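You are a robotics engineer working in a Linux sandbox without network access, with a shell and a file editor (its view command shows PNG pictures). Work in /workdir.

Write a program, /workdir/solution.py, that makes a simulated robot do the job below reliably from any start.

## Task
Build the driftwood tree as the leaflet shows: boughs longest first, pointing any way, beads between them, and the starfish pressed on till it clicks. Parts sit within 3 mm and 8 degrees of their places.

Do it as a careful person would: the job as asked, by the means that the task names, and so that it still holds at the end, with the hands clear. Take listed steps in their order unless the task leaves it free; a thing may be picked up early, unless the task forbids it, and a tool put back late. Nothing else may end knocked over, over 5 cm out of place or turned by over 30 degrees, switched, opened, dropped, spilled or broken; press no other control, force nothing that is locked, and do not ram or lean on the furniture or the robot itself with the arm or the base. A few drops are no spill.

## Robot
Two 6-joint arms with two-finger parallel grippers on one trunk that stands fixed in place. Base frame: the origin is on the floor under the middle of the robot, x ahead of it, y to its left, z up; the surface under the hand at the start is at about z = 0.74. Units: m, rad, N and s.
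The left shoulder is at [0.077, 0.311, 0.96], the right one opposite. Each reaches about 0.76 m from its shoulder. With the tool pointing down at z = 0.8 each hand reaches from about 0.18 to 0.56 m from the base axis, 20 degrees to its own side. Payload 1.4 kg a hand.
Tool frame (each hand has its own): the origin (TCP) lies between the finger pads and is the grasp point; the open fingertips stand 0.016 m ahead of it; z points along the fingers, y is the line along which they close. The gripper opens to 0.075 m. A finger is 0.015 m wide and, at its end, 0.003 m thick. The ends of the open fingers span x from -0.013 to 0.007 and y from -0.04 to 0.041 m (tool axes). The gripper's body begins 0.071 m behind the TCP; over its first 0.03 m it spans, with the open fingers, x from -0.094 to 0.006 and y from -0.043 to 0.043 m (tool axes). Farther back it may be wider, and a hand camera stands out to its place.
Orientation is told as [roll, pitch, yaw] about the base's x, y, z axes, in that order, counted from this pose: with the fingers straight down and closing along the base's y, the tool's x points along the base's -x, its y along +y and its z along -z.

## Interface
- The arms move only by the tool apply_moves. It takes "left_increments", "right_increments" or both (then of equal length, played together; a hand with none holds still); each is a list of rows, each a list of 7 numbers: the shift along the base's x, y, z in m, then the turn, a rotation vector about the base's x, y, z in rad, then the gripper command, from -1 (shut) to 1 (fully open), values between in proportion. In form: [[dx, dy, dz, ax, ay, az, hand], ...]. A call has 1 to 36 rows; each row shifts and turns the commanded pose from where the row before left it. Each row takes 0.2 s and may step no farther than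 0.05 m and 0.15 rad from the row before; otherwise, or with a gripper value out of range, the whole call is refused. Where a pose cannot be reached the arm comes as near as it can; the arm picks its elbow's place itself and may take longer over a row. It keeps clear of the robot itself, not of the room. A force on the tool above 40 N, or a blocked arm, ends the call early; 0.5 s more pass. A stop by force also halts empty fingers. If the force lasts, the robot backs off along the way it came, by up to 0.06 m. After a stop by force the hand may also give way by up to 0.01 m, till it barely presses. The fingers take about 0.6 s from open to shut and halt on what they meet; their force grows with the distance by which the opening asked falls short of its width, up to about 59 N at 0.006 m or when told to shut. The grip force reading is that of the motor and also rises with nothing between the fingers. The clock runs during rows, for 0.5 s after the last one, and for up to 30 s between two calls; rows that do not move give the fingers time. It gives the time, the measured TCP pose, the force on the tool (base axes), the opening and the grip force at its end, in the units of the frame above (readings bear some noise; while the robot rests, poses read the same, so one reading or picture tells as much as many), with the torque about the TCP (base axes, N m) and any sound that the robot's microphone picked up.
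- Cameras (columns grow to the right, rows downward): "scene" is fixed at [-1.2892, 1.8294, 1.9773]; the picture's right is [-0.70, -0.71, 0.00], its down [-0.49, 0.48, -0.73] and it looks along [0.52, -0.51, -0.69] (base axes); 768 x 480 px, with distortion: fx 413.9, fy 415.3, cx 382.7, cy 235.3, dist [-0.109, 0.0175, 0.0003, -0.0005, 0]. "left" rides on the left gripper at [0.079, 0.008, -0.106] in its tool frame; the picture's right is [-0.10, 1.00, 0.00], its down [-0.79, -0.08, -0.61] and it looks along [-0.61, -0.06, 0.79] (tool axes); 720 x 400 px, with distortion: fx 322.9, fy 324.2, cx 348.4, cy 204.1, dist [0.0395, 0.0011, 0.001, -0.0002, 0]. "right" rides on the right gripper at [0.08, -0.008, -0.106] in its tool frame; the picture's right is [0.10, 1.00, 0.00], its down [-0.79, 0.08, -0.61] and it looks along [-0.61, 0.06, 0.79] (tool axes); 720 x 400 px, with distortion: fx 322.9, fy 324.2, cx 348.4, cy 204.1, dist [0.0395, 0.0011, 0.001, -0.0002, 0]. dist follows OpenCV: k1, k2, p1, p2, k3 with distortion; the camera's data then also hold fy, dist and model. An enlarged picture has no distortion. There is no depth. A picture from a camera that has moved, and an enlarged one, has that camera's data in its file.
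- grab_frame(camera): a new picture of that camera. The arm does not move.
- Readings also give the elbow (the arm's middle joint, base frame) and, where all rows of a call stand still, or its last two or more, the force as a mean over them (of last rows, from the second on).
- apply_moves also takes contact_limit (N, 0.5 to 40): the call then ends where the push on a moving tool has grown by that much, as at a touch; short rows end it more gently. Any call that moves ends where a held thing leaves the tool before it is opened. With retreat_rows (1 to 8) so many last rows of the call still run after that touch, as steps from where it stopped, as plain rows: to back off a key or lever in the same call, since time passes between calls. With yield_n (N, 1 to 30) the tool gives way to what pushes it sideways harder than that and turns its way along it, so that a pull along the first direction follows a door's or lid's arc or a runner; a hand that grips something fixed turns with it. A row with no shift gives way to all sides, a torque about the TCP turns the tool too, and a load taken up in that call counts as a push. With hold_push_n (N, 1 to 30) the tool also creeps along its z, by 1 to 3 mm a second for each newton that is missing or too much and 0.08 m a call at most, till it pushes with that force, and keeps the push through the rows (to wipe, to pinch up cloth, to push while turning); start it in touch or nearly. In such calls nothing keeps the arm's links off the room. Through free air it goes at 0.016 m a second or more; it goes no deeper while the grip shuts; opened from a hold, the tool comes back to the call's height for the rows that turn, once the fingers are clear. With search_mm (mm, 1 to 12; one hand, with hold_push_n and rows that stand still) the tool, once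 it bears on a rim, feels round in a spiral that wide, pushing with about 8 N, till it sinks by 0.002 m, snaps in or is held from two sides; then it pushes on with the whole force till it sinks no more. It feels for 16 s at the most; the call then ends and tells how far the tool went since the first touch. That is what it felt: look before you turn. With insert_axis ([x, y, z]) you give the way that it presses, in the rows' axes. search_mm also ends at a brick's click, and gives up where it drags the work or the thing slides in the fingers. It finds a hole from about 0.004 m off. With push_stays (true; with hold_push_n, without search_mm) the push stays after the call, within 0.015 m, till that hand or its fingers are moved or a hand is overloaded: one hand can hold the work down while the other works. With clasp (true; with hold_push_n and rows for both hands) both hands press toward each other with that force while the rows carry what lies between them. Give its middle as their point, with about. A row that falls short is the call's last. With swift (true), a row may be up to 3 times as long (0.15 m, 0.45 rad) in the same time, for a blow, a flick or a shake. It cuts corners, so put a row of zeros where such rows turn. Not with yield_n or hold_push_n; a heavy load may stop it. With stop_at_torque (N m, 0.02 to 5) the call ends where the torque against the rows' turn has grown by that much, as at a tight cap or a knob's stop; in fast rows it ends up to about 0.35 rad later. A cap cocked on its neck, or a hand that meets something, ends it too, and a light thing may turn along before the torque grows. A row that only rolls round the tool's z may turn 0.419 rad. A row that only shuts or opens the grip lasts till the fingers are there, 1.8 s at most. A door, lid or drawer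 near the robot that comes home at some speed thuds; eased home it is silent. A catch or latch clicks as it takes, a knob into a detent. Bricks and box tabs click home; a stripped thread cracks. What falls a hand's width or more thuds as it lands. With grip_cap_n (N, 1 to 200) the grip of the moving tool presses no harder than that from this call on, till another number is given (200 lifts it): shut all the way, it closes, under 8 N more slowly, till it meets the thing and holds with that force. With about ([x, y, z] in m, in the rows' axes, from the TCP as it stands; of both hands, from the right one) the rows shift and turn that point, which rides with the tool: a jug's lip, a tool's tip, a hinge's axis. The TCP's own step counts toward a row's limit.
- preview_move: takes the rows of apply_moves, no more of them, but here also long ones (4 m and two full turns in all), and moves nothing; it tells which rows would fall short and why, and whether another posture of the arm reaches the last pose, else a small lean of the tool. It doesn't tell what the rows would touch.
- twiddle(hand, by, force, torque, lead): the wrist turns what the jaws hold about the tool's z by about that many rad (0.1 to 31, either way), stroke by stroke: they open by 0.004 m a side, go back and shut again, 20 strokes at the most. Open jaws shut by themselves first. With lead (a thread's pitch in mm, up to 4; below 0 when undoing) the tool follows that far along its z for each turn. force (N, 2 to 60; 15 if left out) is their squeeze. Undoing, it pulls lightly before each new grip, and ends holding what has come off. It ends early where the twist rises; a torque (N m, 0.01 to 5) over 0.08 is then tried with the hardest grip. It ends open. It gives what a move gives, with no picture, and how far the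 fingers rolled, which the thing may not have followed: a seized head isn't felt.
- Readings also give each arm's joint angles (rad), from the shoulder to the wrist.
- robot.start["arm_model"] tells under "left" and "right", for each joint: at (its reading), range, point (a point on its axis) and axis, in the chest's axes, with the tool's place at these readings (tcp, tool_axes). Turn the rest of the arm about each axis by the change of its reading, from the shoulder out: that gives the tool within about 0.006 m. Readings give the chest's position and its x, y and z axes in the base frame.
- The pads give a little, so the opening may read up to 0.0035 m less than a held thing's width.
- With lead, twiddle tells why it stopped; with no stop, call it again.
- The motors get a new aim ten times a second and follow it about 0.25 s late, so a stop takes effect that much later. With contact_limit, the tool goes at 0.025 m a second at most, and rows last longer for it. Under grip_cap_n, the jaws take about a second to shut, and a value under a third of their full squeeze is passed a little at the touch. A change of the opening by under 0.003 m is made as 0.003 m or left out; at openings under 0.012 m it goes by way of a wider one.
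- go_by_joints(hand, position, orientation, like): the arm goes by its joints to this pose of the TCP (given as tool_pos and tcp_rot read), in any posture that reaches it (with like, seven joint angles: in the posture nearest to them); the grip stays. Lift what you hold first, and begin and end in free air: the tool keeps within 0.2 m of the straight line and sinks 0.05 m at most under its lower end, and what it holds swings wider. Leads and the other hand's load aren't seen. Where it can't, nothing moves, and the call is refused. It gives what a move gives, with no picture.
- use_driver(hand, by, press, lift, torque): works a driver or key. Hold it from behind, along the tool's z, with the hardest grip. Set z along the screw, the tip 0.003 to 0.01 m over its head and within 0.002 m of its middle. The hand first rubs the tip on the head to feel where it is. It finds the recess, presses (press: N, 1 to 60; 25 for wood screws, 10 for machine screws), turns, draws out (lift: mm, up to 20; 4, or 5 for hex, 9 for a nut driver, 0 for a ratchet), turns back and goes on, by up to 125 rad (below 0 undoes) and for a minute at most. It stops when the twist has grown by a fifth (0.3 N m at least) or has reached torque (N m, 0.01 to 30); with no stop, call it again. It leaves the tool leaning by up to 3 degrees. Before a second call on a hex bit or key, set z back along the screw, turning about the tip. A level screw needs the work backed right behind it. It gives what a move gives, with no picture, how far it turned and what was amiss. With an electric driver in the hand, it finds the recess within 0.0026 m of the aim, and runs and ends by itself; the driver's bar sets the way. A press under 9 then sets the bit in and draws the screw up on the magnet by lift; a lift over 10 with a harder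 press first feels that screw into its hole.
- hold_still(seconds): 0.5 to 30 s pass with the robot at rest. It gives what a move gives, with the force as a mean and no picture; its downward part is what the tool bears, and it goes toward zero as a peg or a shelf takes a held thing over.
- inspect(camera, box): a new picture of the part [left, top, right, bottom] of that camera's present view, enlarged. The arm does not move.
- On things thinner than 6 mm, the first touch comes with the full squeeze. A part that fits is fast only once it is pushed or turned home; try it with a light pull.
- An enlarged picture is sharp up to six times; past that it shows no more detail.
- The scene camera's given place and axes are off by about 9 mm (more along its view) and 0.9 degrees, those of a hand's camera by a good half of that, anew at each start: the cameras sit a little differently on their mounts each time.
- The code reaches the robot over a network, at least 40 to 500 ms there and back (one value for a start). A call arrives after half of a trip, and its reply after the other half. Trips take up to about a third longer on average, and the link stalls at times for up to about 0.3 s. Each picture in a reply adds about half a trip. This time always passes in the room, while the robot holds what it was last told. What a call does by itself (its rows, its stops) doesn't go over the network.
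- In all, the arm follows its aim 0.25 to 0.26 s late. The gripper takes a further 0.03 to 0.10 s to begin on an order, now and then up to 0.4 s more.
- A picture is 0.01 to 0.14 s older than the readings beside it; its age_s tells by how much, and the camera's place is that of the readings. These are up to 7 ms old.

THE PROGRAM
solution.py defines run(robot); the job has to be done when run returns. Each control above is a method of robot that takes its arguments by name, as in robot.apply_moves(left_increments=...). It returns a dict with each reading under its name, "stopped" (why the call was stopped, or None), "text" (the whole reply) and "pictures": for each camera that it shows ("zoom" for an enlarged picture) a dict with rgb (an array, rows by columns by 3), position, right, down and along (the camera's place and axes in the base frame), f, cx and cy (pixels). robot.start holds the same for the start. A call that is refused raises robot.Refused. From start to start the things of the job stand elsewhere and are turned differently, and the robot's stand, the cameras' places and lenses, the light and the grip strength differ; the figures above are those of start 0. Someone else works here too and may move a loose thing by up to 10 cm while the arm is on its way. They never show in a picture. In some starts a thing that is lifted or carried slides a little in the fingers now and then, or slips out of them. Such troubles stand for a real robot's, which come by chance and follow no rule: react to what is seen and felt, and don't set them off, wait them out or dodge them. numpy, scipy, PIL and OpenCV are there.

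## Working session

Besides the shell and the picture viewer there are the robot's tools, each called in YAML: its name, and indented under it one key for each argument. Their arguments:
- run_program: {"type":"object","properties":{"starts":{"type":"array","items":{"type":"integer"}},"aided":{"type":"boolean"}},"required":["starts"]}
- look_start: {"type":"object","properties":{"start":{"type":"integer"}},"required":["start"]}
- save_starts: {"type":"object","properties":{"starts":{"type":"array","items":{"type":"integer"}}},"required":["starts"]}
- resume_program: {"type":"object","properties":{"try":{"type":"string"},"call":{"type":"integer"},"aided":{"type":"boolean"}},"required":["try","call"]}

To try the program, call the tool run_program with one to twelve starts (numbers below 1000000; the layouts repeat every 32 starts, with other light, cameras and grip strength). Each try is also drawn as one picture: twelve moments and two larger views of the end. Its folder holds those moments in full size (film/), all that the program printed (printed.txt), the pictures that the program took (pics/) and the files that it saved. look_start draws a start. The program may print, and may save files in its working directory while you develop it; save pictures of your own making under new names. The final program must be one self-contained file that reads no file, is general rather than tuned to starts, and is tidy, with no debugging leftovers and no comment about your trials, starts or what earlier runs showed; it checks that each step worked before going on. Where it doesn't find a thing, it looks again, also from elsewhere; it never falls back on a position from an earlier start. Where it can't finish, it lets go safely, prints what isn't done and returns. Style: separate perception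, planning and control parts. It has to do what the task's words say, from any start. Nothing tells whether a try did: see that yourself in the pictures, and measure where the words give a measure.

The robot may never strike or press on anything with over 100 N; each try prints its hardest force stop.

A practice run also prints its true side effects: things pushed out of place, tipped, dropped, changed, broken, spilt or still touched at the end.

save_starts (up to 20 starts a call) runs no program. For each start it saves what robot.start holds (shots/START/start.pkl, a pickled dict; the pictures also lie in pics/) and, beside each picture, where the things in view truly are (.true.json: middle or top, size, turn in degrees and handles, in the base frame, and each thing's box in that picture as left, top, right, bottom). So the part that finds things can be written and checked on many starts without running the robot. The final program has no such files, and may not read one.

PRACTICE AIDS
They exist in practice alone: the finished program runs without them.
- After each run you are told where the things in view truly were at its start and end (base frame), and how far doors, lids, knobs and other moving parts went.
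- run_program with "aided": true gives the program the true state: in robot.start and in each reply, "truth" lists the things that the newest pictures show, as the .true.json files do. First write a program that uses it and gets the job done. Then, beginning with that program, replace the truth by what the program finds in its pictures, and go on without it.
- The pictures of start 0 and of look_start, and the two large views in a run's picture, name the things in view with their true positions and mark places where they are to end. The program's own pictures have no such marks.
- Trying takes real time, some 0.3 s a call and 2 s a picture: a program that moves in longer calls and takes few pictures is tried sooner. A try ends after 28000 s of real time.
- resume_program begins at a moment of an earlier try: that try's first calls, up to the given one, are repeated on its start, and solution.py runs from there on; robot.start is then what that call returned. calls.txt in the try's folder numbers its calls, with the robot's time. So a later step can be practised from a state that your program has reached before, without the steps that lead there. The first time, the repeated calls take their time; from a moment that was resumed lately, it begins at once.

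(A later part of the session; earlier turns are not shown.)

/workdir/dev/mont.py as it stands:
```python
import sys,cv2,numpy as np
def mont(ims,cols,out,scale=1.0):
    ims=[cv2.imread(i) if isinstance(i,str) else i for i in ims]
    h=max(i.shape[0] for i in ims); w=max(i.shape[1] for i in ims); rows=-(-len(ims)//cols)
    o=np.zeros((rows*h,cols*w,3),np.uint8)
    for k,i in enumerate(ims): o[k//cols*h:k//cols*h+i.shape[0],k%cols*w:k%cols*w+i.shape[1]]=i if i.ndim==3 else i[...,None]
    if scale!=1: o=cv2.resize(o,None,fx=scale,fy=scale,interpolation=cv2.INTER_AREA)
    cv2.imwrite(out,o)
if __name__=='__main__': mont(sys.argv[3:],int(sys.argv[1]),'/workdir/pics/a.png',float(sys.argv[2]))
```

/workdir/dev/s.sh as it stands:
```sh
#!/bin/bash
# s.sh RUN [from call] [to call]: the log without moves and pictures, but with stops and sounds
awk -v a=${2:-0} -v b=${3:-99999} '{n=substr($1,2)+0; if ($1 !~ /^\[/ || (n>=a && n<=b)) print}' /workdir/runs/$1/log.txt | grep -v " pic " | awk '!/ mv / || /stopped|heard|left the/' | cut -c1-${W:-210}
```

run_program:
  starts: [74,67,43,37,39,44,45,46]
  aided: true

```text
start 74: the program ran to its end; ended at 1745 s after 552 calls; force stops 0; side effects: none; picture: runs/037_start74/film.png
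truly, at the start (base frame, m): driftwood bough middle [0.531, -0.202, 0.755], turned 4.0 degrees; teal glass bead middle [0.514, 0.305, 0.754], turned -89.0 degrees; driftwood bough middle [0.517, 0.479, 0.755], turned -1.0 degrees; teal glass bead middle [0.454, -0.147, 0.754], turned -88.0 degrees; driftwood bough middle [0.545, 0.364, 0.755], turned 2.0 degrees; teal glass bead middle [0.427, 0.42, 0.754], turned -89.0 degrees; driftwood bough middle [0.563, -0.085, 0.755], turned 4.0 degrees; green glass bead middle [0.442, -0.089, 0.754], turned -88.0 degrees; driftwood bough middle [0.574, -0.142, 0.755], turned 0.0 degrees; green glass bead middle [0.424, 0.362, 0.754], turned -89.0 degrees; driftwood bough middle [0.572, 0.422, 0.755], turned 2.0 degrees; white glass bead middle [0.482, 0.421, 0.754], turned -89.0 degrees; driftwood bough middle [0.587, -0.026, 0.755], turned 4.0 degrees; white glass bead middle [0.449, 0.305, 0.754], turned -89.0 degrees; driftwood bough middle [0.591, 0.306, 0.755], turned -1.0 degrees; starfish topper middle [0.431, -0.029, 0.756], turned 25.0 degrees
truly, at the end (base frame, m): driftwood bough middle [0.507, 0.146, 0.777], turned 46.0 degrees; driftwood bough middle [0.508, 0.145, 0.803], turned -18.0 degrees; driftwood bough middle [0.508, 0.146, 0.829], turned -19.0 degrees; teal glass bead middle [0.508, 0.145, 0.79], turned -130.0 degrees; driftwood bough middle [0.508, 0.145, 0.854], turned -21.0 degrees; driftwood bough middle [0.508, 0.146, 0.88], turned -18.0 degrees; green glass bead middle [0.508, 0.145, 0.867], turned -118.0 degrees; driftwood bough middle [0.509, 0.145, 0.906], turned -18.0 degrees; white glass bead middle [0.508, 0.145, 0.945], turned -127.0 degrees; driftwood bough middle [0.509, 0.145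, 0.932], turned -15.0 degrees; white glass bead middle [0.509, 0.145, 0.919], turned -109.0 degrees; driftwood bough middle [0.508, 0.144, 0.958], turned -15.0 degrees; starfish topper middle [0.509, 0.145, 1.003], turned 146.0 degrees; left driftwood board middle [0.518, 0.392, 0.744], turned -89.0 degrees; stone tree stand middle [0.508, 0.145, 0.862], turned -90.0 degrees
The tree is built, and the starfish has clicked home.

start 67: the program ran to its end; ended at 2030 s after 712 calls; force stops 0; side effects: none; picture: runs/037_start67/film.png
truly, at the start (base frame, m): driftwood bough middle [0.498, -0.188, 0.755], turned 3.0 degrees; teal glass bead middle [0.432, 0.313, 0.754], turned -111.0 degrees; driftwood bough middle [0.499, 0.474, 0.755], turned -23.0 degrees; teal glass bead middle [0.423, -0.131, 0.754], turned -89.0 degrees; driftwood bough middle [0.483, 0.356, 0.755], turned -20.0 degrees; teal glass bead middle [0.394, 0.452, 0.754], turned -111.0 degrees; driftwood bough middle [0.533, -0.072, 0.755], turned 3.0 degrees; green glass bead middle [0.412, -0.073, 0.754], turned -89.0 degrees; driftwood bough middle [0.543, -0.129, 0.755], turned -1.0 degrees; green glass bead middle [0.37, 0.399, 0.754], turned -111.0 degrees; driftwood bough middle [0.529, 0.4, 0.755], turned -20.0 degrees; white glass bead middle [0.445, 0.432, 0.754], turned -111.0 degrees; driftwood bough middle [0.558, -0.013, 0.755], turned 3.0 degrees; white glass bead middle [0.371, 0.336, 0.754], turned -111.0 degrees; driftwood bough middle [0.504, 0.285, 0.755], turned -23.0 degrees; starfish topper middle [0.357, 0.01, 0.748], turned -165.0 degrees
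truly, at the end (base frame, m): driftwood bough middle [0.458, 0.145, 0.777], turned 37.0 degrees; teal glass bead middle [0.458, 0.145, 0.816], turned -143.0 degrees; driftwood bough middle [0.458, 0.145, 0.803], turned -30.0 degrees; teal glass bead middle [0.457, 0.146, 0.841], turned -68.0 degrees; driftwood bough middle [0.458, 0.145, 0.829], turned -31.0 degrees; teal glass bead middle [0.458, 0.145, 0.79], turned -165.0 degrees; green glass bead middle [0.458, 0.145, 0.893], turned -79.0 degrees; green glass bead middle [0.458, 0.145, 0.867], turned -158.0 degrees; driftwood bough middle [0.458, 0.144, 0.906], turned -37.0 degrees; white glass bead middle [0.458, 0.145, 0.945], turned -169.0 degrees; driftwood bough middle [0.458, 0.145, 0.932], turned -39.0 degrees; white glass bead middle [0.458, 0.144, 0.919], turned -153.0 degrees; driftwood bough middle [0.458, 0.145, 0.958], turned -38.0 degrees; starfish topper middle [0.499, 0.22, 0.765], turned 132.0 degrees; left driftwood board middle [0.472, 0.393, 0.744], turned -111.0 degrees; stone tree stand middle [0.458, 0.145, 0.862], turned -90.0 degrees
With 10 parts on the rod: the bough is not where it was.
With 15 parts on the rod: the fingers have no good grip on the star.
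With 15 parts on the rod: the star does not go on the rod.
With 15 parts on the rod: the star has slipped out of the right hand.
With 15 parts on the rod: the starfish has not clicked home.
With 15 parts on the rod: the next star cannot be taken as it lies.
With 15 parts on the rod: the star is not where it was.
With 15 parts on the rod: the fingers have no good grip on the star.
With 15 parts on the rod: the next star cannot be taken as it lies.
With 15 parts on the rod: the next star cannot be taken as it lies.
With 15 parts on the rod: the next star cannot be taken as it lies.
Not done: star, pressing the starfish home.

start 43: the program ran to its end; ended at 1779 s after 655 calls; force stops 0; side effects: none; picture: runs/037_start43/film.png
truly, at the start (base frame, m): driftwood bough middle [0.418, -0.136, 0.755], turned 2.0 degrees; teal glass bead middle [0.41, 0.355, 0.754], turned -92.0 degrees; driftwood bough middle [0.42, 0.528, 0.755], turned -4.0 degrees; teal glass bead middle [0.343, -0.079, 0.754], turned -90.0 degrees; driftwood bough middle [0.443, 0.412, 0.755], turned -1.0 degrees; teal glass bead middle [0.328, 0.473, 0.754], turned -92.0 degrees; driftwood bough middle [0.454, -0.021, 0.755], turned 2.0 degrees; green glass bead middle [0.352, -0.032, 0.754], turned -69.0 degrees; driftwood bough middle [0.463, -0.079, 0.755], turned -2.0 degrees; green glass bead middle [0.322, 0.416, 0.754], turned -92.0 degrees; driftwood bough middle [0.473, 0.469, 0.755], turned -1.0 degrees; white glass bead middle [0.383, 0.472, 0.754], turned -92.0 degrees; driftwood bough middle [0.48, 0.037, 0.755], turned 2.0 degrees; white glass bead middle [0.345, 0.357, 0.754], turned -92.0 degrees; driftwood bough middle [0.486, 0.352, 0.755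], turned -4.0 degrees; starfish topper middle [0.378, 0.073, 0.753], turned -161.0 degrees
truly, at the end (base frame, m): driftwood bough middle [0.527, 0.113, 0.777], turned 44.0 degrees; teal glass bead middle [0.528, 0.112, 0.841], turned -78.0 degrees; driftwood bough middle [0.527, 0.112, 0.803], turned -28.0 degrees; teal glass bead middle [0.526, 0.112, 0.79], turned -50.0 degrees; driftwood bough middle [0.528, 0.112, 0.829], turned -29.0 degrees; teal glass bead middle [0.527, 0.112, 0.816], turned -159.0 degrees; driftwood bough middle [0.527, 0.112, 0.854], turned -33.0 degrees; green glass bead middle [0.527, 0.112, 0.867], turned -48.0 degrees; driftwood bough middle [0.528, 0.112, 0.88], turned -26.0 degrees; green glass bead middle [0.527, 0.113, 0.893], turned -169.0 degrees; driftwood bough middle [0.527, 0.113, 0.906], turned -27.0 degrees; white glass bead middle [0.383, 0.472, 0.754], turned -92.0 degrees; driftwood bough middle [0.479, 0.02, 0.755], turned 1.0 degrees; white glass bead middle [0.527, 0.112, 0.919], turned -138.0 degrees; driftwood bough middle [0.487, 0.352, 0.755], turned -4.0 degrees; starfish topper middle [0.376, 0.06, 0.753], turned -164.0 degrees
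With 0 parts on the rod: the right hand has no free way.
With 12 parts on the rod: the next bough cannot be taken as it lies.
With 12 parts on the rod: the next bough cannot be taken as it lies.
With 12 parts on the rod: the next bough cannot be taken as it lies.
With 12 parts on the rod: the next bough cannot be taken as it lies.
With 12 parts on the rod: the next bough cannot be taken as it lies.
With 12 parts on the rod: the next bough cannot be taken as it lies.
With 12 parts on the rod: the next bough cannot be taken as it lies.
With 12 parts on the rod: the next bough cannot be taken as it lies.
With 12 parts on the rod: the next bough cannot be taken as it lies.
With 12 parts on the rod: the next bough cannot be taken as it lies.
Not done: bough, white, bough, star, pressing the starfish home.

start 37: the program ran to its end; ended at 2214 s after 808 calls; force stops 0; side effects: none; picture: runs/037_start37/film.png
truly, at the start (base frame, m): driftwood bough middle [0.547, -0.327, 0.755], turned 5.0 degrees; teal glass bead middle [0.504, 0.201, 0.754], turned -91.0 degrees; driftwood bough middle [0.511, 0.375, 0.755], turned -3.0 degrees; teal glass bead middle [0.468, -0.274, 0.754], turned -87.0 degrees; driftwood bough middle [0.537, 0.259, 0.755], turned 0.0 degrees; teal glass bead middle [0.421, 0.318, 0.754], turned -91.0 degrees; driftwood bough middle [0.576, -0.21, 0.755], turned 5.0 degrees; green glass bead middle [0.455, -0.217, 0.754], turned -87.0 degrees; driftwood bough middle [0.588, -0.267, 0.755], turned 1.0 degrees; green glass bead middle [0.416, 0.26, 0.754], turned -91.0 degrees; driftwood bough middle [0.566, 0.316, 0.755], turned 0.0 degrees; white glass bead middle [0.476, 0.318, 0.754], turned -91.0 degrees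; driftwood bough middle [0.601, -0.134, 0.755], turned 16.0 degrees; white glass bead middle [0.458, 0.195, 0.754], turned -157.0 degrees; driftwood bough middle [0.581, 0.2, 0.755], turned -3.0 degrees; starfish topper middle [0.429, -0.081, 0.748], turned 98.0 degrees
truly, at the end (base frame, m): driftwood bough middle [0.507, 0.045, 0.777], turned 39.0 degrees; teal glass bead middle [0.507, 0.045, 0.816], turned -105.0 degrees; driftwood bough middle [0.508, 0.045, 0.803], turned -29.0 degrees; teal glass bead middle [0.508, 0.045, 0.841], turned -52.0 degrees; driftwood bough middle [0.508, 0.045, 0.829], turned -30.0 degrees; teal glass bead middle [0.508, 0.046, 0.79], turned -118.0 degrees; driftwood bough middle [0.508, 0.045, 0.854], turned 34.0 degrees; green glass bead middle [0.507, 0.045, 0.893], turned -62.0 degrees; driftwood bough middle [0.508, 0.045, 0.88], turned 39.0 degrees; green glass bead middle [0.507, 0.045, 0.867], turned -114.0 degrees; driftwood bough middle [0.508, 0.045, 0.906], turned -28.0 degrees; white glass bead middle [0.508, 0.045, 0.945], turned -123.0 degrees; driftwood bough middle [0.508, 0.045, 0.932], turned 40.0 degrees; white glass bead middle [0.508, 0.045, 0.919], turned -173.0 degrees; driftwood bough middle [0.508, 0.044, 0.958], turned -27.0 degrees; starfish topper middle [0.343, -0.088, 0.748], turned 87.0 degrees
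With 15 parts on the rod: the star's hole and the rod are not to be seen together.
With 15 parts on the rod: the star's hole and the rod are not to be seen together.
With 15 parts on the rod: the star's hole and the rod are not to be seen together.
With 15 parts on the rod: the star's hole and the rod are not to be seen together.
With 15 parts on the rod: the star's hole and the rod are not to be seen together.
Not done: star, pressing the starfish home.

start 39: the program ran to its end; ended at 1634 s after 591 calls; force stops 0; side effects: none; picture: runs/037_start39/film.png
truly, at the start (base frame, m): driftwood bough middle [0.533, -0.288, 0.755], turned 12.0 degrees; teal glass bead middle [0.495, 0.203, 0.754], turned -97.0 degrees; driftwood bough middle [0.521, 0.375, 0.755], turned -9.0 degrees; teal glass bead middle [0.457, -0.237, 0.754], turned -44.0 degrees; driftwood bough middle [0.534, 0.257, 0.755], turned -6.0 degrees; teal glass bead middle [0.425, 0.329, 0.754], turned -97.0 degrees; driftwood bough middle [0.548, -0.168, 0.755], turned 12.0 degrees; green glass bead middle [0.429, -0.189, 0.754], turned -80.0 degrees; driftwood bough middle [0.567, -0.223, 0.755], turned 8.0 degrees; green glass bead middle [0.414, 0.272, 0.754], turned -97.0 degrees; driftwood bough middle [0.569, 0.311, 0.755], turned -6.0 degrees; white glass bead middle [0.479, 0.322, 0.754], turned -97.0 degrees; driftwood bough middle [0.563, -0.106, 0.755], turned 12.0 degrees; white glass bead middle [0.43, 0.212, 0.754], turned -97.0 degrees; driftwood bough middle [0.571, 0.194, 0.755], turned -9.0 degrees; starfish topper middle [0.466, -0.123, 0.756], turned 169.0 degrees
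truly, at the end (base frame, m): driftwood bough middle [0.507, 0.045, 0.777], turned 40.0 degrees; teal glass bead middle [0.508, 0.045, 0.816], turned -114.0 degrees; driftwood bough middle [0.507, 0.044, 0.803], turned -28.0 degrees; teal glass bead middle [0.508, 0.045, 0.841], turned -19.0 degrees; driftwood bough middle [0.508, 0.045, 0.829], turned -31.0 degrees; teal glass bead middle [0.508, 0.045, 0.79], turned -132.0 degrees; driftwood bough middle [0.508, 0.044, 0.854], turned 34.0 degrees; green glass bead middle [0.508, 0.044, 0.893], turned -59.0 degrees; driftwood bough middle [0.507, 0.045, 0.88], turned 32.0 degrees; green glass bead middle [0.508, 0.045, 0.867], turned -122.0 degrees; driftwood bough middle [0.508, 0.046, 0.906], turned -28.0 degrees; white glass bead middle [0.509, 0.045, 0.945], turned -131.0 degrees; driftwood bough middle [0.508, 0.045, 0.932], turned 42.0 degrees; white glass bead middle [0.508, 0.046, 0.919], turned -107.0 degrees; driftwood bough middle [0.507, 0.045, 0.958], turned -28.0 degrees; starfish topper middle [0.508, 0.045, 1.003], turned 139.0 degrees
With 15 parts on the rod: the star has slipped out of the right hand.
The tree is built, and the starfish has clicked home.

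start 44: the program ran to its end; ended at 1812 s after 614 calls; force stops 0; side effects: none; picture: runs/037_start44/film.png
truly, at the start (base frame, m): driftwood bough middle [0.51, -0.239, 0.755], turned 0.0 degrees; teal glass bead middle [0.483, 0.266, 0.754], turned -100.0 degrees; driftwood bough middle [0.518, 0.436, 0.755], turned -12.0 degrees; teal glass bead middle [0.45, -0.184, 0.754], turned -148.0 degrees; driftwood bough middle [0.525, 0.317, 0.755], turned -9.0 degrees; teal glass bead middle [0.419, 0.394, 0.754], turned -100.0 degrees; driftwood bough middle [0.55, -0.126, 0.755], turned 0.0 degrees; green glass bead middle [0.436, -0.13, 0.754], turned 48.0 degrees; driftwood bough middle [0.557, -0.183, 0.755], turned -4.0 degrees; green glass bead middle [0.405, 0.338, 0.754], turned -100.0 degrees; driftwood bough middle [0.562, 0.37, 0.755], turned -9.0 degrees; white glass bead middle [0.473, 0.385, 0.754], turned -100.0 degrees; driftwood bough middle [0.579, -0.069, 0.755], turned 0.0 degrees; white glass bead middle [0.409, 0.262, 0.754], turned -67.0 degrees; driftwood bough middle [0.559, 0.252, 0.755], turned -12.0 degrees; starfish topper middle [0.408, -0.064, 0.756], turned -3.0 degrees
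truly, at the end (base frame, m): driftwood bough middle [0.507, 0.095, 0.777], turned 44.0 degrees; teal glass bead middle [0.508, 0.095, 0.816], turned -125.0 degrees; driftwood bough middle [0.508, 0.094, 0.803], turned -24.0 degrees; teal glass bead middle [0.508, 0.095, 0.841], turned -123.0 degrees; driftwood bough middle [0.509, 0.095, 0.829], turned -26.0 degrees; teal glass bead middle [0.508, 0.095, 0.79], turned -137.0 degrees; driftwood bough middle [0.508, 0.095, 0.854], turned 38.0 degrees; driftwood bough middle [0.507, 0.096, 0.88], turned 41.0 degrees; green glass bead middle [0.508, 0.095, 0.867], turned -138.0 degrees; driftwood bough middle [0.508, 0.094, 0.906], turned -22.0 degrees; white glass bead middle [0.508, 0.095, 0.945], turned -137.0 degrees; driftwood bough middle [0.508, 0.094, 0.932], turned -22.0 degrees; white glass bead middle [0.508, 0.095, 0.919], turned -90.0 degrees; driftwood bough middle [0.508, 0.094, 0.958], turned -23.0 degrees; starfish topper middle [0.508, 0.094, 1.003], turned 68.0 degrees; left driftwood board middle [0.503, 0.35, 0.744], turned -100.0 degrees
The tree is built, and the starfish has clicked home.

start 45: the program ran to its end; ended at 1833 s after 657 calls; force stops 0; side effects: none; picture: runs/037_start45/film.png
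truly, at the start (base frame, m): driftwood bough middle [0.48, -0.278, 0.755], turned 0.0 degrees; teal glass bead middle [0.437, 0.202, 0.754], turned -100.0 degrees; driftwood bough middle [0.471, 0.372, 0.755], turned -12.0 degrees; teal glass bead middle [0.408, -0.218, 0.754], turned -92.0 degrees; driftwood bough middle [0.478, 0.254, 0.755], turned -9.0 degrees; teal glass bead middle [0.372, 0.33, 0.754], turned -100.0 degrees; driftwood bough middle [0.521, -0.165, 0.755], turned 0.0 degrees; green glass bead middle [0.4, -0.159, 0.754], turned -92.0 degrees; driftwood bough middle [0.528, -0.222, 0.755], turned -4.0 degrees; green glass bead middle [0.359, 0.274, 0.754], turned -100.0 degrees; driftwood bough middle [0.515, 0.306, 0.755], turned -9.0 degrees; white glass bead middle [0.427, 0.321, 0.754], turned -100.0 degrees; driftwood bough middle [0.549, -0.108, 0.755], turned 0.0 degrees; white glass bead middle [0.373, 0.213, 0.754], turned -100.0 degrees; driftwood bough middle [0.513, 0.189, 0.755], turned -12.0 degrees; starfish topper middle [0.414, -0.088, 0.756], turned -61.0 degrees
truly, at the end (base frame, m): driftwood bough middle [0.457, 0.046, 0.777], turned 44.0 degrees; teal glass bead middle [0.458, 0.045, 0.816], turned -126.0 degrees; driftwood bough middle [0.458, 0.045, 0.803], turned -31.0 degrees; teal glass bead middle [0.458, 0.045, 0.841], turned -75.0 degrees; driftwood bough middle [0.458, 0.045, 0.829], turned -41.0 degrees; teal glass bead middle [0.457, 0.045, 0.79], turned -142.0 degrees; driftwood bough middle [0.458, 0.045, 0.854], turned 31.0 degrees; green glass bead middle [0.458, 0.046, 0.893], turned -81.0 degrees; driftwood bough middle [0.458, 0.046, 0.88], turned 35.0 degrees; green glass bead middle [0.457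, 0.045, 0.867], turned -136.0 degrees; driftwood bough middle [0.457, 0.045, 0.906], turned -40.0 degrees; white glass bead middle [0.458, 0.045, 0.945], turned -146.0 degrees; driftwood bough middle [0.458, 0.045, 0.932], turned 36.0 degrees; white glass bead middle [0.458, 0.045, 0.919], turned -124.0 degrees; starfish topper middle [0.513, -0.042, 0.748], turned 82.0 degrees; left driftwood board middle [0.456, 0.287, 0.744], turned -100.0 degrees
With 15 parts on the rod: the star has slipped out of the left hand.
With 15 parts on the rod: the fingers have no good grip on the star.
With 15 parts on the rod: the next star cannot be taken as it lies.
With 15 parts on the rod: the next star cannot be taken as it lies.
With 15 parts on the rod: the next star cannot be taken as it lies.
With 15 parts on the rod: the next star cannot be taken as it lies.
With 15 parts on the rod: the next star cannot be taken as it lies.
With 15 parts on the rod: the next star cannot be taken as it lies.
With 15 parts on the rod: the next star cannot be taken as it lies.
With 15 parts on the rod: the next star cannot be taken as it lies.
Not done: star, pressing the starfish home.

start 46: the program ran to its end; ended at 1813 s after 587 calls; force stops 0; side effects: none; picture: runs/037_start46/film.png
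truly, at the start (base frame, m): driftwood bough middle [0.425, -0.135, 0.755], turned -4.0 degrees; teal glass bead middle [0.407, 0.375, 0.754], turned -83.0 degrees; driftwood bough middle [0.392, 0.548, 0.755], turned 5.0 degrees; teal glass bead middle [0.356, -0.07, 0.754], turned -96.0 degrees; driftwood bough middle [0.432, 0.436, 0.755], turned 8.0 degrees; driftwood bough middle [0.473, -0.024, 0.755], turned -4.0 degrees; green glass bead middle [0.352, -0.011, 0.754], turned -96.0 degrees; driftwood bough middle [0.476, -0.082, 0.755], turned -8.0 degrees; green glass bead middle [0.312, 0.422, 0.754], turned -83.0 degrees; driftwood bough middle [0.453, 0.497, 0.755], turned 8.0 degrees; white glass bead middle [0.364, 0.486, 0.754], turned -83.0 degrees; driftwood bough middle [0.505, 0.031, 0.755], turned -4.0 degrees; white glass bead middle [0.353, 0.384, 0.754], turned 106.0 degrees; driftwood bough middle [0.483, 0.383, 0.755], turned 5.0 degrees; starfish topper middle [0.327, 0.051, 0.755], turned -135.0 degrees; stone tree stand middle [0.408, 0.195, 0.862], turned -90.0 degrees
truly, at the end (base frame, m): driftwood bough middle [0.409, 0.195, 0.777], turned -15.0 degrees; teal glass bead middle [0.409, 0.195, 0.841], turned -112.0 degrees; driftwood bough middle [0.408, 0.194, 0.803], turned -16.0 degrees; teal glass bead middle [0.408, 0.195, 0.79], turned -61.0 degrees; driftwood bough middle [0.409, 0.195, 0.829], turned -18.0 degrees; driftwood bough middle [0.408, 0.195, 0.854], turned -19.0 degrees; green glass bead middle [0.409, 0.195, 0.867], turned -78.0 degrees; driftwood bough middle [0.408, 0.195, 0.88], turned -16.0 degrees; green glass bead middle [0.408, 0.195, 0.893], turned -156.0 degrees; driftwood bough middle [0.409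, 0.195, 0.906], turned -16.0 degrees; white glass bead middle [0.408, 0.195, 0.945], turned -131.0 degrees; driftwood bough middle [0.408, 0.195, 0.932], turned -15.0 degrees; white glass bead middle [0.407, 0.195, 0.919], turned 73.0 degrees; driftwood bough middle [0.409, 0.194, 0.958], turned -17.0 degrees; starfish topper middle [0.409, 0.195, 1.003], turned -176.0 degrees; left driftwood board middle [0.402, 0.461, 0.744], turned -83.0 degrees
With 15 parts on the rod: the star does not go on the rod.
The tree is built, and the starfish has clicked home.
```

```bash
cd /workdir; grep -n "plan 15" runs/037_start67/log.txt | head -3; n=$(grep "plan 15" runs/037_start67/log.txt | head -1 | sed 's/\].*//;s/\[//'); W=170 dev/s.sh 037_start67 $n | head -70
```

```text
853:[536] plan 15 star 0.030 [0.3454 0.0101 0.7506] right True [ 0.0185  0.     -0.012 ]
877:[556] plan 15 star 0.030 [0.3469 0.0097 0.7493] right True [ 0.0142  0.     -0.012 ]
999:[618] plan 15 star 0.030 [0.3421 0.0107 0.7492] right True [ 0.008  0.    -0.012]
[536] plan 15 star 0.030 [0.3454 0.0101 0.7506] right True [ 0.0185  0.     -0.012 ]
[540]   refit 0.70 miss 1.2
[542]   refit 0.68 miss 0.6
[548] SETBACK the fingers have no good grip on the star
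[556] plan 15 star 0.030 [0.3469 0.0097 0.7493] right True [ 0.0142  0.     -0.012 ]
[560]   refit 0.67 miss 2.6
[562]   refit 0.66 miss 1.1
[574]     score 0.44 / 0.30
[574]     score 0.61 / 0.11
[574]   gauge left hd -32 tip off [-0.4 -1.4 -1.3] way [-0.3  0.2 16.8] m -1.2 -2.6
[576]     score 0.41 / 0.30
[576]     score 0.56 / 0.11
[576]   gauge left hd -83 tip off [-1.9 -0.5 -0.8] way [-0.4  0.2 16.6] m -0.4 -2.2
[576]   lean 0.57 [0.1802 0.0157] [-0.9833 -4.1012] mouth [0.0045 0.6159 0.1031]
[576] offset [-0.179   1.4738 13.7158]
[576]    truth ('topper', [0.458, 0.147, 1.035], 140.0, 1)
[579]     score 0.44 / 0.30
[579]     score 0.48 / 0.11
[579]   gauge left hd -83 tip off [-1.9 -0.5 -0.8] way [ 0.7  0.2 11.4] m -0.4 0.2
[581]     score 0.44 / 0.30
[581]     score 0.54 / 0.11
[581]   gauge left hd -32 tip off [-0.5 -1.6 -1.1] way [ 0.7  0.2 11.6] m -0.4 -0.6
[581]   lean 0.58 [ 0.2575 -0.0386] [2.589  2.3144] mouth [-0.4322  0.4593  0.0176]
[581] offset [ 1.0697  0.4979 11.3404]
[581]    truth ('topper', [0.46, 0.148, 1.032], 140.0, 5)
[582] lower [-0.0382  0.2836  9.0137]
[585]     score 0.43 / 0.30
[585]     score 0.62 / 0.11
[585]   gauge left hd -32 tip off [-0.5 -1.6 -1.1] way [-0.4  0.2 17.1] m 0.0 -0.6
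[587]     score 0.40 / 0.30
[587]     score 0.45 / 0.11
[587]   gauge left hd -83 tip off [-1.8 -0.4 -0.6] way [-0.4  0.3 17.5] m 0.2 -0.4
[587]   lean 0.56 [2.0264 2.1839] [-1.2608  6.0043] mouth [ 0.3815 -0.4405  0.239 ]
[587] offset [-0.6067  0.4148 16.9011]
[587]    truth ('topper', [0.459, 0.148, 1.038], 140.0, 5)
[590]     score 0.42 / 0.30
[590]     score 0.55 / 0.11
[590]   gauge left hd -83 tip off [-2.  -0.5 -0.6] way [-0.1  0.5 11.7] m 0.8 1.2
[592]     score 0.47 / 0.30
[592]     score 0.64 / 0.11
[592]   gauge left hd -32 tip off [-0.4 -1.4 -1.1] way [-0.1  0.4 11.4] m 0.2 1.4
[592]   lean 0.59 [-0.2099 -0.0498] [ 1.6769 -5.5515] mouth [-0.5034  0.7473 -0.0578]
[592] offset [-0.928   0.7045 12.5268]
[592]    truth ('topper', [0.458, 0.145, 1.033], 140.0, 2)
[595]     score 0.46 / 0.30
[595]     score 0.48 / 0.11
[595]   gauge left hd -32 tip off [-0.5 -1.4 -0.9] way [0.7 0.  9.4] m 0.4 -1.8
[597]     score 0.42 / 0.30
[597]     score 0.41 / 0.11
[597]   gauge left hd -82 tip off [-2.  -0.4 -0.4] way [0.7 0.1 9.7] m -1.6 -1.4
[597]   lean 0.59 [0.244  0.1726] [0.075  1.6184] mouth [-0.2557  0.7719  0.0134]
[597] offset [ 2.5718 -1.4994  8.8163]
[597]    truth ('topper', [0.461, 0.146, 1.03], 140.0, 5)
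[600]     score 0.41 / 0.30
[600]     score 0.50 / 0.11
[600]   gauge left hd -83 tip off [-2.  -0.5 -0.6] way [-0.2 -0.3 12.1] m 0.2 0.2
[602]     score 0.45 / 0.30
[602]     score 0.57 / 0.11
[602]   gauge left hd -32 tip off [-0.5 -1.4 -0.9] way [-0.3 -0.3 12.1] m -0.2 -0.0
[602]   lean 0.57 [-0.2116  1.1408] [1.2439 1.4778] mouth [-0.4014  0.5506  0.0316]
[602] offset [-0.5279  0.1321 12.0737]
[602]    truth ('topper', [0.458, 0.148, 1.033], 139.0, 5)
[603] lower [-0.3618  0.2955 11.245 ]
[605] SETBACK the star does not go on the rod
[609]  mv r 8 lay_down/free_hands d [ -0.2   0.2 -18. ] p [0.3509, 0.0039, 0.7716] F [-0.5, -0.3, -0.1] w 0.0349 37.4 stopped in row 7 (right hand): the force on the tool
[618] plan 15 star 0.030 [0.3421 0.0107 0.7492] right True [ 0.008  0.    -0.012]
[622]   refit 0.67 miss 2.5
[624]   refit 0.65 miss 1.4
[635]     score 0.45 / 0.30
[635]     score 0.64 / 0.11
```

```bash
cd /workdir && cat dev/m.sh dev/v.py dev/ld.py; cat src/b_wstar.py; sed -n 1,60p src/a_base.py
```

```text
#!/bin/bash
# m.sh RUN from to [grep -v pattern]: compact log with moves
awk -v a=$2 -v b=$3 '{n=substr($1,2)+0; if (n>=a && n<=b) print}' /workdir/runs/$1/log.txt | grep -v "score\|_travel${4:+\\|$4}" | sed 's/np.float64//g; s/\/step[a-z/]*//; s/  */ /g; s/, / /g' | cut -c1-${W:-175}
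exec(open('/workdir/dev/ld.py').read())
V=views(sys.argv[1]); cols=int(sys.argv[2]); sc=float(sys.argv[3]); I=eval(sys.argv[4]) if len(sys.argv)>4 else range(len(V)); ims=[]
for i in I:
    im=bgr(V[i]).copy()
    for p,c in getattr(V[i],'dots',[]): dot(im,p,c,4)
    cv2.putText(im,'%d %s %s'%(i,V[i].side[0],V[i].who[0]),(5,20),0,.7,(0,0,255),2); ims.append(im)
mont(ims,cols,'/workdir/pics/a.png',sc)
import pickle,glob,sys,os
sys.path.insert(0,'/workdir/dev')
for _f in sorted(glob.glob('/workdir/src/*.py')): exec(compile(open(_f).read(),_f,'exec'))
from mont import mont
np.set_printoptions(linewidth=200,suppress=True,precision=4)
STARTS=[0,2,3,4,5,6,9,11,14,16,17,19]
def load(s):
    run=f'/workdir/runs/009_start{s}'; d=pickle.load(open(run+'/log.pkl','rb')); files=sorted(glob.glob(run+'/pics/*zoom.png'))
    arms={k:Arm(d['start'],k) for k in SIDES}; V=[]
    for f,v in zip(files,d['views']):
        w=View(dict(v['pic'],rgb=cv2.imread(f)[...,::-1].copy()),arms[v['side']],v['joints'],v['opening']); w.tag=v['tag']; w.side=v['side']; w.truth=v['truth']; w.box=v['box']; w.other=v['other']; V.append(w)
    return d,arms,V
def bgr(v): return np.ascontiguousarray(v.rgb[...,::-1])
def loadgt(s):
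    d,arms,V=load(s); G=pickle.load(open('/workdir/dev/gtcal.pkl','rb'))
    for k in SIDES: arms[k].errors=np.r_[G[s,k],np.zeros(len(arms[k].errors)-12)]
    for v in V: v.update()
    return d,arms,V
def runload(run,final=True):
    run=run if '/' in run else '/workdir/runs/'+run
    d=pickle.load(open(run+'/log.pkl','rb')); files=sorted(glob.glob(run+'/pics/*zoom.png'),key=lambda f:int(os.path.basename(f).split('_')[0]))[-len(d['views']):]
    arms={k:Arm(d['start'],k) for k in SIDES}; V=[]
    for v in d['views']:
        if final and len(v['errors'])==len(Arm.ERROR_SPREAD): arms[v['side']].errors=v['errors'].copy()
    for i,(f,v) in enumerate(zip(files,d['views'])):
        w=View(dict(v['pic'],rgb=cv2.imread(f)[...,::-1].copy()),arms[v['side']],v['joints'],v['opening']); w.n=i
        for k in('who','side','truth','call','points'): setattr(w,k,v[k])
        V.append(w)
    return d,arms,V
def dot(im,p,c=(0,0,255),r=3,t=None):
    q=tuple(int(round(x)) for x in np.clip(p,-1e4,1e4)); cv2.circle(im,q,r,c,1)
    if t: cv2.putText(im,str(t),(q[0]+6,q[1]-4),0,.45,c,1)

import types
_m = types.ModuleType('sol'); sys.modules['sol'] = _m
for _k, _v in list(globals().items()):
    if isinstance(_v, type): setattr(_m, _k, _v)
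def views(run):
    """views of a run, with the errors as they were at the end"""
    run=run if '/' in run else '/workdir/runs/'+run
    d=pickle.load(open(run+'/log.pkl','rb')); files=sorted(glob.glob(run+'/pics/*zoom.png'),key=lambda f:int(os.path.basename(f).split('_')[0]))[-len(d['views']):]; V=[]
    for i,(f,v) in enumerate(zip(files,d['views'])):
        w=View(dict(v['pic'],rgb=cv2.imread(f)[...,::-1].copy()),v['arm'],v['joints'],v['opening']); w.n=i
        for k in v:
            if k not in ('pic','arm','joints','opening'): setattr(w,k,v[k])
        V.append(w)
    return V
def state(path):
    u = pickle.Unpickler(open(path if path[0]=='/' else '/workdir/runs/'+path, 'rb')); u.persistent_load = lambda k: None
    return u.load()


STAR_SHOWN = 0.48  # the least score of a fit that is to be trusted
STAR_GLIMPSED = 0.41  # and of one that is worth a closer look
STAR_FARTHEST = 0.62  # beyond this lies the leaflet with its drawings


def star_outline(count):
    """Points along the star's ten edges and on its tips, in the plane (y, z), with their outward normals."""
    points, normals = [], []
    for angle in np.arange(5) * 72 * DEG:
        out, across = np.array([np.sin(angle), np.cos(angle)]), np.array([np.cos(angle), -np.sin(angle)])
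        for sense in (1, -1):
            notch = STAR_NOTCH * (out * np.cos(36 * DEG) + sense * across * np.sin(36 * DEG))
            end = out * (STAR_RADIUS - 0.003) + sense * across * STAR_TIP_WIDTH / 2
            along = unit(end - notch)
            points += [notch + (end - notch) * share for share in (np.arange(count) + 0.7) / count]
            normals += [sense * np.array([along[1], -along[0]])] * count
        points.append(out * STAR_RADIUS)
        normals.append(out)
    return np.array(points), np.array(normals)


def star_hints(view, centre, half):
    """Places and turns at which the edges in this view run like those of a lying star, the likeliest first."""
    sheet = Sheet.flat(view, np.array([*centre[:2], BOARD_Z + 0.006]), half, 0.001)
    tones = blurred(sheet.tones, 1.0)
    doubled = sum((along + 1j * across) ** 2 for along, across in map(np.gradient, (tones.mean(2), tones[..., 0] - tones[..., 2])))
    doubled = (doubled / (abs(doubled) + 0.012 ** 2) * sheet.well_seen(0.003))
    facing = [cv2.dilate(blurred((doubled * np.exp(-2j * angle)).real.clip(0).astype(np.float32) ** 3, 1.0), np.ones((4, 4)))[::2, ::2]
              for angle in np.arange(20) * 9 * DEG]
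    points, normals = (values[:, 0] + 1j * values[:, 1] for values in star_outline(3))
    scores = []
    for spin in np.exp(1j * np.arange(8) * 9 * DEG):
        scores.append(np.mean([np.roll(facing[round(np.angle(normal) / (9 * DEG)) % 20], (-round(point.real / 0.002), -round(point.imag / 0.002)), (0, 1))
                               for point, normal in zip(points * spin, normals * spin)], 0))
    best = blurred(np.max(scores, 0), 0.7)
    best -= 0.6 * cv2.blur(np.mean(facing, 0), (30, 30))
    found = np.argwhere((best == ndimage.maximum_filter(best, 21)) & (best > 0.2))
    hints = [(best[i, j], sheet.place(2 * i, 2 * j), np.pi / 2 + 9 * DEG * np.argmax([score[i, j] for score in scores])) for i, j in found]
    return sorted(hints, key=lambda hint: -hint[0])


def lying_star(place, heading, dip=8 * DEG):
    """The pose of a star that lies with its top pointing along `heading`."""
    top = level(heading) * np.cos(dip) - UP * np.sin(dip)
    across = level(heading - np.pi / 2)
    return Pose(place, np.column_stack([np.cross(across, top), across, top]))


class StarFit:
    """Judges poses of the starfish by how well its edges fall on edges in some views."""

    def __init__(self, views):
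        self.views = views
        self.images = [np.dstack([blurred(view.tones(), 0.6), ~view.covered(view.own_hand())]).astype(np.float32) for view in views]
        points, normals = star_outline(5)
        bare = (abs(points[:, 0]) > SOCKET_RADIUS + 0.002) | (points[:, 1] > -0.008)
        self.points, self.normals = np.insert(points[bare], 0, 0, 1), np.insert(normals[bare], 0, 0, 1)

    def _edges(self, eye):
        """The edges seen from `eye`, all in the star's frame: points, the normals across them, and weights."""
        far, near = np.outer(STAR_EDGES, [1, 0, 0])[::1 if eye[0] > 0 else -1]
        wall = self.normals @ unit(eye) > 0.15
        toward = unit(eye * [1, 1, 0])
        aside = np.cross(UP, toward)
        flanks = [(sense * aside * SOCKET_RADIUS + UP * z, sense * aside) for sense in (1, -1)
                  for z in np.linspace(SOCKET_MOUTH + 0.002, SOCKET_SHOULDER - 0.006, 5)]
        ring = [toward * np.cos(angle) + aside * np.sin(angle) for angle in np.arange(-5, 6) * 15 * DEG]
        if eye[2] < SOCKET_MOUTH - 0.1 * np.linalg.norm(eye):
            mouth = [(-ray * (SOCKET_RADIUS - 0.0007) + UP * SOCKET_MOUTH, -ray - UP) for ray in ring]
            mouth += [(sense * ray * ROD_RADIUS + UP * SOCKET_MOUTH, ray) for ray in ring[1::2] for sense in (1, -1)]
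        else:
            mouth = [(ray * (SOCKET_RADIUS - 0.0007) + UP * SOCKET_MOUTH, ray - UP) for ray in ring]
        socket = np.array(flanks + mouth)
        points = np.vstack([self.points + near, (self.points + far)[wall], socket[:, 0]])
        normals = np.vstack([self.normals, self.normals[wall], unit(socket[:, 1])])
        return points, normals, np.r_[np.where(wall, 0.6, 1), np.full(wall.sum(), 0.6), np.ones(len(socket))]

    def scores(self, pose, changes, spread):
        """For each change (a shift, then a turn) of `pose`: the share of the edges that show within `spread`."""
        axes = Rotation.from_rotvec(changes[:, 3:]).as_matrix() @ pose.R
        total, weight = 0.0, 0.0
        for view, image in zip(self.views, self.images):
            points, normals, weights = self._edges(pose.local(view.camera.p))
            sides = np.vstack([points - normals * spread, points + normals * spread])
            pixels = view.project(sides @ axes.transpose(0, 2, 1) + (pose.p + changes[:, None, :3])).astype(np.float32)
            inner, outer = np.split(cv2.remap(image, pixels, None, cv2.INTER_LINEAR), 2, axis=1)
            step, seen = (inner - outer)[..., :3], np.minimum(inner[..., 3], outer[..., 3]) > 0.99
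            contrast = np.hypot(step.mean(2), step[..., 0] - step[..., 2])
            total = total + np.where(seen, contrast / (contrast + 0.12), 0.3) @ weights
            weight += weights.sum()
        return total / weight

    def refine(self, pose, shift, angle, spreads):
        """The best pose about `shift` and `angle` from this one, by ever closer random trials, and its score."""
        random, covariance = np.random.default_rng(0), np.diag(np.repeat([shift, angle], 3) ** 2)
        for spread in spreads:
            changes = random.multivariate_normal(np.zeros(6), covariance, 250)
            best = changes[np.argsort(-self.scores(pose, changes, spread))[:25]]
            mean = best.mean(0)
            pose, covariance = Pose(pose.p + mean[:3], turn(mean[3:]) @ pose.R), 0.3 * covariance + 0.7 * best.T @ best / len(best)
        return pose, self.scores(pose, np.zeros((1, 6)), 0.0008)[0]

    def settle(self, pose):
        return self.refine(pose, 0.002, 5 * DEG, np.geomspace(0.0015, 0.0005, 14))

    def near(self, guess):
        return self.settle(self.refine(guess, 0.003, 7 * DEG, np.geomspace(0.0025, 0.001, 10))[0])

    def from_hint(self, place, heading):
        """Tries the socket in each of the five notches."""
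        first = [self.refine(lying_star(place, heading + k * 72 * DEG), 0.003, 10 * DEG, np.geomspace(0.0025, 0.001, 10))
                 for k in range(5)]
        pose = max(first, key=lambda fit: fit[1])[0]
        turned = [Pose(pose.p, pose.R @ turn([k * 72 * DEG, 0, 0])) for k in range(5)]
        return max(map(self.settle, turned), key=lambda fit: fit[1])


def find_star(views, least, centre=WORK_MIDDLE, half=WORK_HALF):
    """The pose of the starfish where it lies, or None."""
    hints = sorted((hint for view in views for hint in star_hints(view, centre, half)[:2]), key=lambda hint: -hint[0])
    tried, best = [], None
    for score, place, heading in hints:
        if score > 0.27 and place[0] < STAR_FARTHEST and len(tried) < 3 and all(np.linalg.norm(place - other) > 0.02 for other in tried):
            tried.append(place)
            clear = [view for view in views if Sheet.flat(view, place, (0.04, 0.04), 0.005).seen.mean() > 0.85]
            pose, fit = StarFit(sorted(clear, key=lambda view: view.grain(place))[:3]).from_hint(place, heading) if clear else (None, 0)
            if fit > STAR_SHOWN:
                return pose
            if fit > least:
                best, least = pose, fit
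    return best


def held_star_axes(marks, guess):
    """The axes of a starfish with about the pose `guess`, from the views in which these marks show its socket's mouth."""
    mouth = guess @ (UP * SOCKET_MOUTH)
    for mark in marks:
        mark.view.camera = mark.view.camera.shifted(mouth - mark.view.on_plane(mark.pixel, mouth, mark.view.rays(mark.pixel)))
    pose, score = StarFit([mark.view for mark in marks]).near(guess)
    L('  lean %.2f' % score, guess.R[:2, 2] / DEG, pose.R[:2, 2] / DEG, 'mouth', (pose @ (UP * SOCKET_MOUTH) - mouth) * 1e3)  # DEV
    fits = score > STAR_SHOWN and np.linalg.norm(pose @ (UP * SOCKET_MOUTH) - mouth) < 0.002
    return pose.R if fits else guess.R


def find_upright_star(view, guess):
    """The pose of the starfish on the rod, sought near the pose `guess`; or None."""
    fit = StarFit([view])
    pose, score = max((fit.near(Pose(guess.p, turn(UP * swing * DEG) @ guess.R)) for swing in (0, -30, 30)), key=lambda result: result[1])
    'L' in globals() and L('  upright %.2f' % score, (pose.p - guess.p) * 1e3, pose.R[2, 2], bearing(pose.R[:, 0]) / DEG)  # DEV
    if score < STAR_SHOWN or pose.R[2, 2] < np.cos(15 * DEG):
        return None
    return Pose(view.on_plane(view.project(pose.p), guess.p, unit((pose.p - view.camera.p) * [1, 1, 0])), turn(UP * bearing(pose.R[:, 0])))
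"""Builds the driftwood tree with a two-armed robot.

One hand takes a part and threads it on the rod while the other hand's camera watches from the side.
A part that cannot be taken to the rod as it lies is first laid down elsewhere.
Sections: constants, geometry, perception, planning, control, the job. Units: m, rad, N.
"""
import collections
import functools
import itertools
from dataclasses import dataclass, field, replace

import cv2
import numpy as np
from scipy import ndimage, optimize
from scipy.sparse import csgraph
from scipy.spatial.transform import Rotation

# ======================================================================================
# Constants: the kit as its leaflet lists it, and the hand
# ======================================================================================

DEG = np.pi / 180
UP = np.array([0.0, 0.0, 1.0])
SIDES = ("left", "right")

WORK_MIDDLE = np.array([0.46, 0.05, 0.75])  # the part of the table that the hands can reach
WORK_HALF = (0.28, 0.65)
TABLE_Z = 0.740
BOARD_Z = 0.748
STONE_Z = 0.770
STONE_RADIUS = 0.074
ROD_TOP = 0.985
ROD_RADIUS = 0.003
ROD_CONE = 0.006
ROD_FLAT = 0.001
HOLE_RADIUS = 0.0037
BEAD_RADIUS = 0.012
BEAD_HEIGHT = 0.012
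BOUGH_WIDTH = 0.024
BOUGH_HEIGHT = 0.014
BOUGH_LENGTHS = (0.200, 0.181, 0.162, 0.143, 0.124, 0.105, 0.086, 0.067)
BEAD_COLOURS = ("teal", "teal", "teal", "green", "green", "white", "white")
ORDER = [kind for colour in (*BEAD_COLOURS, "star") for kind in ("bough", colour)]

# The starfish's frame: its origin is the star's middle, z points away from the socket, x stands on the star's faces.
STAR_RADIUS = 0.0345
STAR_NOTCH = 0.013
STAR_TIP_WIDTH = 0.006
STAR_THICKNESS = 0.005
STAR_EDGES = (0.0, 0.003)  # between these two depths along x lies the rounded rim that shows as its outline
STAR_SHOULDER = 0.012  # the height of the side arms' upper edges
STAR_GRIP = np.array([0.0, 0.0, -0.010])  # between the two side notches
SOCKET_RADIUS = 0.012
SOCKET_MOUTH = -0.037
SOCKET_SHOULDER = -0.018

FULL_OPENING = 0.075
FINGER_LENGTH = 0.087
FINGERTIP = np.array([0.006, 0.0, 0.016])  # the corner of a finger's end that faces the hand's camera
FINGERTIP_HALF_THICKNESS = 0.0012
```

```bash
cd /workdir && W=150 dev/m.sh 037_start67 618 712 "gauge left\| pic " | head -70
```

```text
[618] plan 15 star 0.030 [0.3421 0.0107 0.7492] right True [ 0.008 0. -0.012]
[619] mv r 2 open/take/carry_out d [0. 0. 0.] p [0.2885 -0.3787 1.0298] F [0.3 0.6 -0.9] w 0.0559 0.0
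[622] refit 0.67 miss 2.5
[624] refit 0.65 miss 1.4
[625] mv r 11 arrive/take d [ -4.7 12.6 -37.1] p [0.3512 -0.002 0.7826] F [0.8 -0.2 -1.0] w 0.0559 0.1
[626] mv r 9 arrive/take d [ -1.2 1.4 -22.1] p [0.3509 0.0001 0.7698] F [0.2 0.4 3.0] w 0.0559 0.1
[627] mv r 6 arrive/take d [-0.9 -0.7 -9.3] p [0.3521 -0.0002 0.7686] F [-1.7 1.0 6.9] w 0.0559 0.1
[628] mv r 6 arrive/take d [-2.1 -0.4 -8.1] p [0.3518 -0.0 0.7677] F [-0.9 0.4 7.6] w 0.0559 0.0
[629] mv r 2 close_on/take/carry_out d [0. 0. 0.] p [0.356 0.0008 0.767] F [-0.1 1.1 8.7] w 0.0355 40.0
[630] mv r 14 take/carry_out d [ 0.3 -1.2 59.7] p [0.3461 -0.0029 0.7989] F [1.4 2.3 -1.6] w 0.0353 39.7
[633] mv r 9 arrive/thread d [ -0.6 0.6 -20.3] p [0.4523 0.132 1.0261] F [0.2 0.7 0.3] w 0.0349 37.4
[636] SETBACK the star has slipped out of the right hand
[637] mv r 2 open/let_go/free_hands d [0. 0. 0.] p [0.453 0.1314 1.0257] F [0.7 0.8 0.7] w 0.0559 0.1
[638] mv r 13 let_go/free_hands d [-34.2 -36.1 0. ] p [0.42 0.0956 1.0226] F [0.0 1.9 0.0] w 0.0559 0.1
[641] upright 0.27 [ 11.9597 -6.9188 -16.6558] 0.8169097398634899 -177.40525914869437
[642] mv r 2 open/press_star d [0. 0. 0.] p [0.3914 0.07 1.0071] F [0.5 -0.9 0.5] w 0.0256 0.0
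[644] mv r 15 arrive/press_star d [47.3 52.6 1. ] p [0.4725 0.153 1.042] F [-1.2 -0.5 -0.3] w 0.0256 0.0
[645] mv r 9 press_star d [ -0.2 0.2 -19.7] p [0.4733 0.1542 1.0245] F [-0.5 0.2 0.4] w 0.0256 0.0
[646] mv r 4 _bear_down/press/press_star d [ -3.9 -4.1 -36.6] p [0.47 0.1497 0.9884] F [-0.3 0.1 0.3] w 0.0256 0.0
[646] press 20 False False
[647] mv r 13 arrive/press_star d [ 2.4 3.4 49.7] p [0.4722 0.1528 1.0267] F [0.5 -0.2 0.0] w 0.0256 0.0
[648] mv r 7 arrive/press_star d [ 0.2 0.2 11.4] p [0.473 0.153 1.0402] F [0.5 0.3 -0.5] w 0.0256 0.1
[649] mv r 15 press_star d [-46.9 -51.7 -3.1] p [0.4257 0.1023 1.0394] F [-0.2 -0.5 -0.1] w 0.0256 0.1
[649] SETBACK the starfish has not clicked home
[666] SETBACK the next star cannot be taken as it lies
[666] plan 15 star 0.030 [0.4881 0.2187 0.7668] left True [ 0.0194 0. -0.012 ]
[667] mv l 2 open/take/carry_out d [0. 0. 0.] p [0.3496 0.1825 0.902] F [0.2 0.9 -0.8] w 0.0559 0.2
[669] refit 0.60 miss 6.4
[669] SETBACK the star is not where it was
[675] plan 15 star 0.030 [0.4824 0.2219 0.7681] left True [ 0.02 0. -0.0092]
[676] mv l 2 open/take/carry_out d [0. 0. 0.] p [0.3516 0.179 0.8989] F [-0.6 0.7 -1.1] w 0.0559 0.0
[678] refit 0.62 miss 0.9
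[680] refit 0.56 miss 1.6
[681] mv l 11 arrive/take d [ -4.5 -15.6 -36.5] p [0.4781 0.2468 0.8123] F [-0.7 1.0 0.7] w 0.0559 0.1
[682] mv l 9 arrive/take d [ 0.4 0.4 -23.1] p [0.4798 0.2468 0.7954] F [-1.6 0.5 2.0] w 0.0556 0.1
[683] mv l 6 arrive/take d [-1.3 0.4 -6.2] p [0.4818 0.2471 0.7952] F [-1.4 -0.8 4.4] w 0.0556 0.1
[684] mv l 6 arrive/take d [-3.3 0.1 -5.9] p [0.4818 0.2472 0.7947] F [-1.9 0.2 5.9] w 0.0554 0.1
[685] mv l 2 close_on/take/carry_out d [0. 0. 0.] p [0.4756 0.2482 0.7775] F [-0.2 -0.1 -0.1] w 0.0 0.0
[686] mv l 2 open/take/carry_out d [0. 0. 0.] p [0.4828 0.2471 0.7957] F [-2.7 0.1 4.3] w 0.0559 0.0
[686] SETBACK the fingers have no good grip on the star
[687] mv l 14 free_hands d [ 0.3 0.4 60. ] p [0.4746 0.2476 0.8351] F [-1.6 -0.1 -0.2] w 0.0561 0.1
[699] SETBACK the next star cannot be taken as it lies
[705] SETBACK the next star cannot be taken as it lies
[711] SETBACK the next star cannot be taken as it lies
[712] cpu 113.896636697
```

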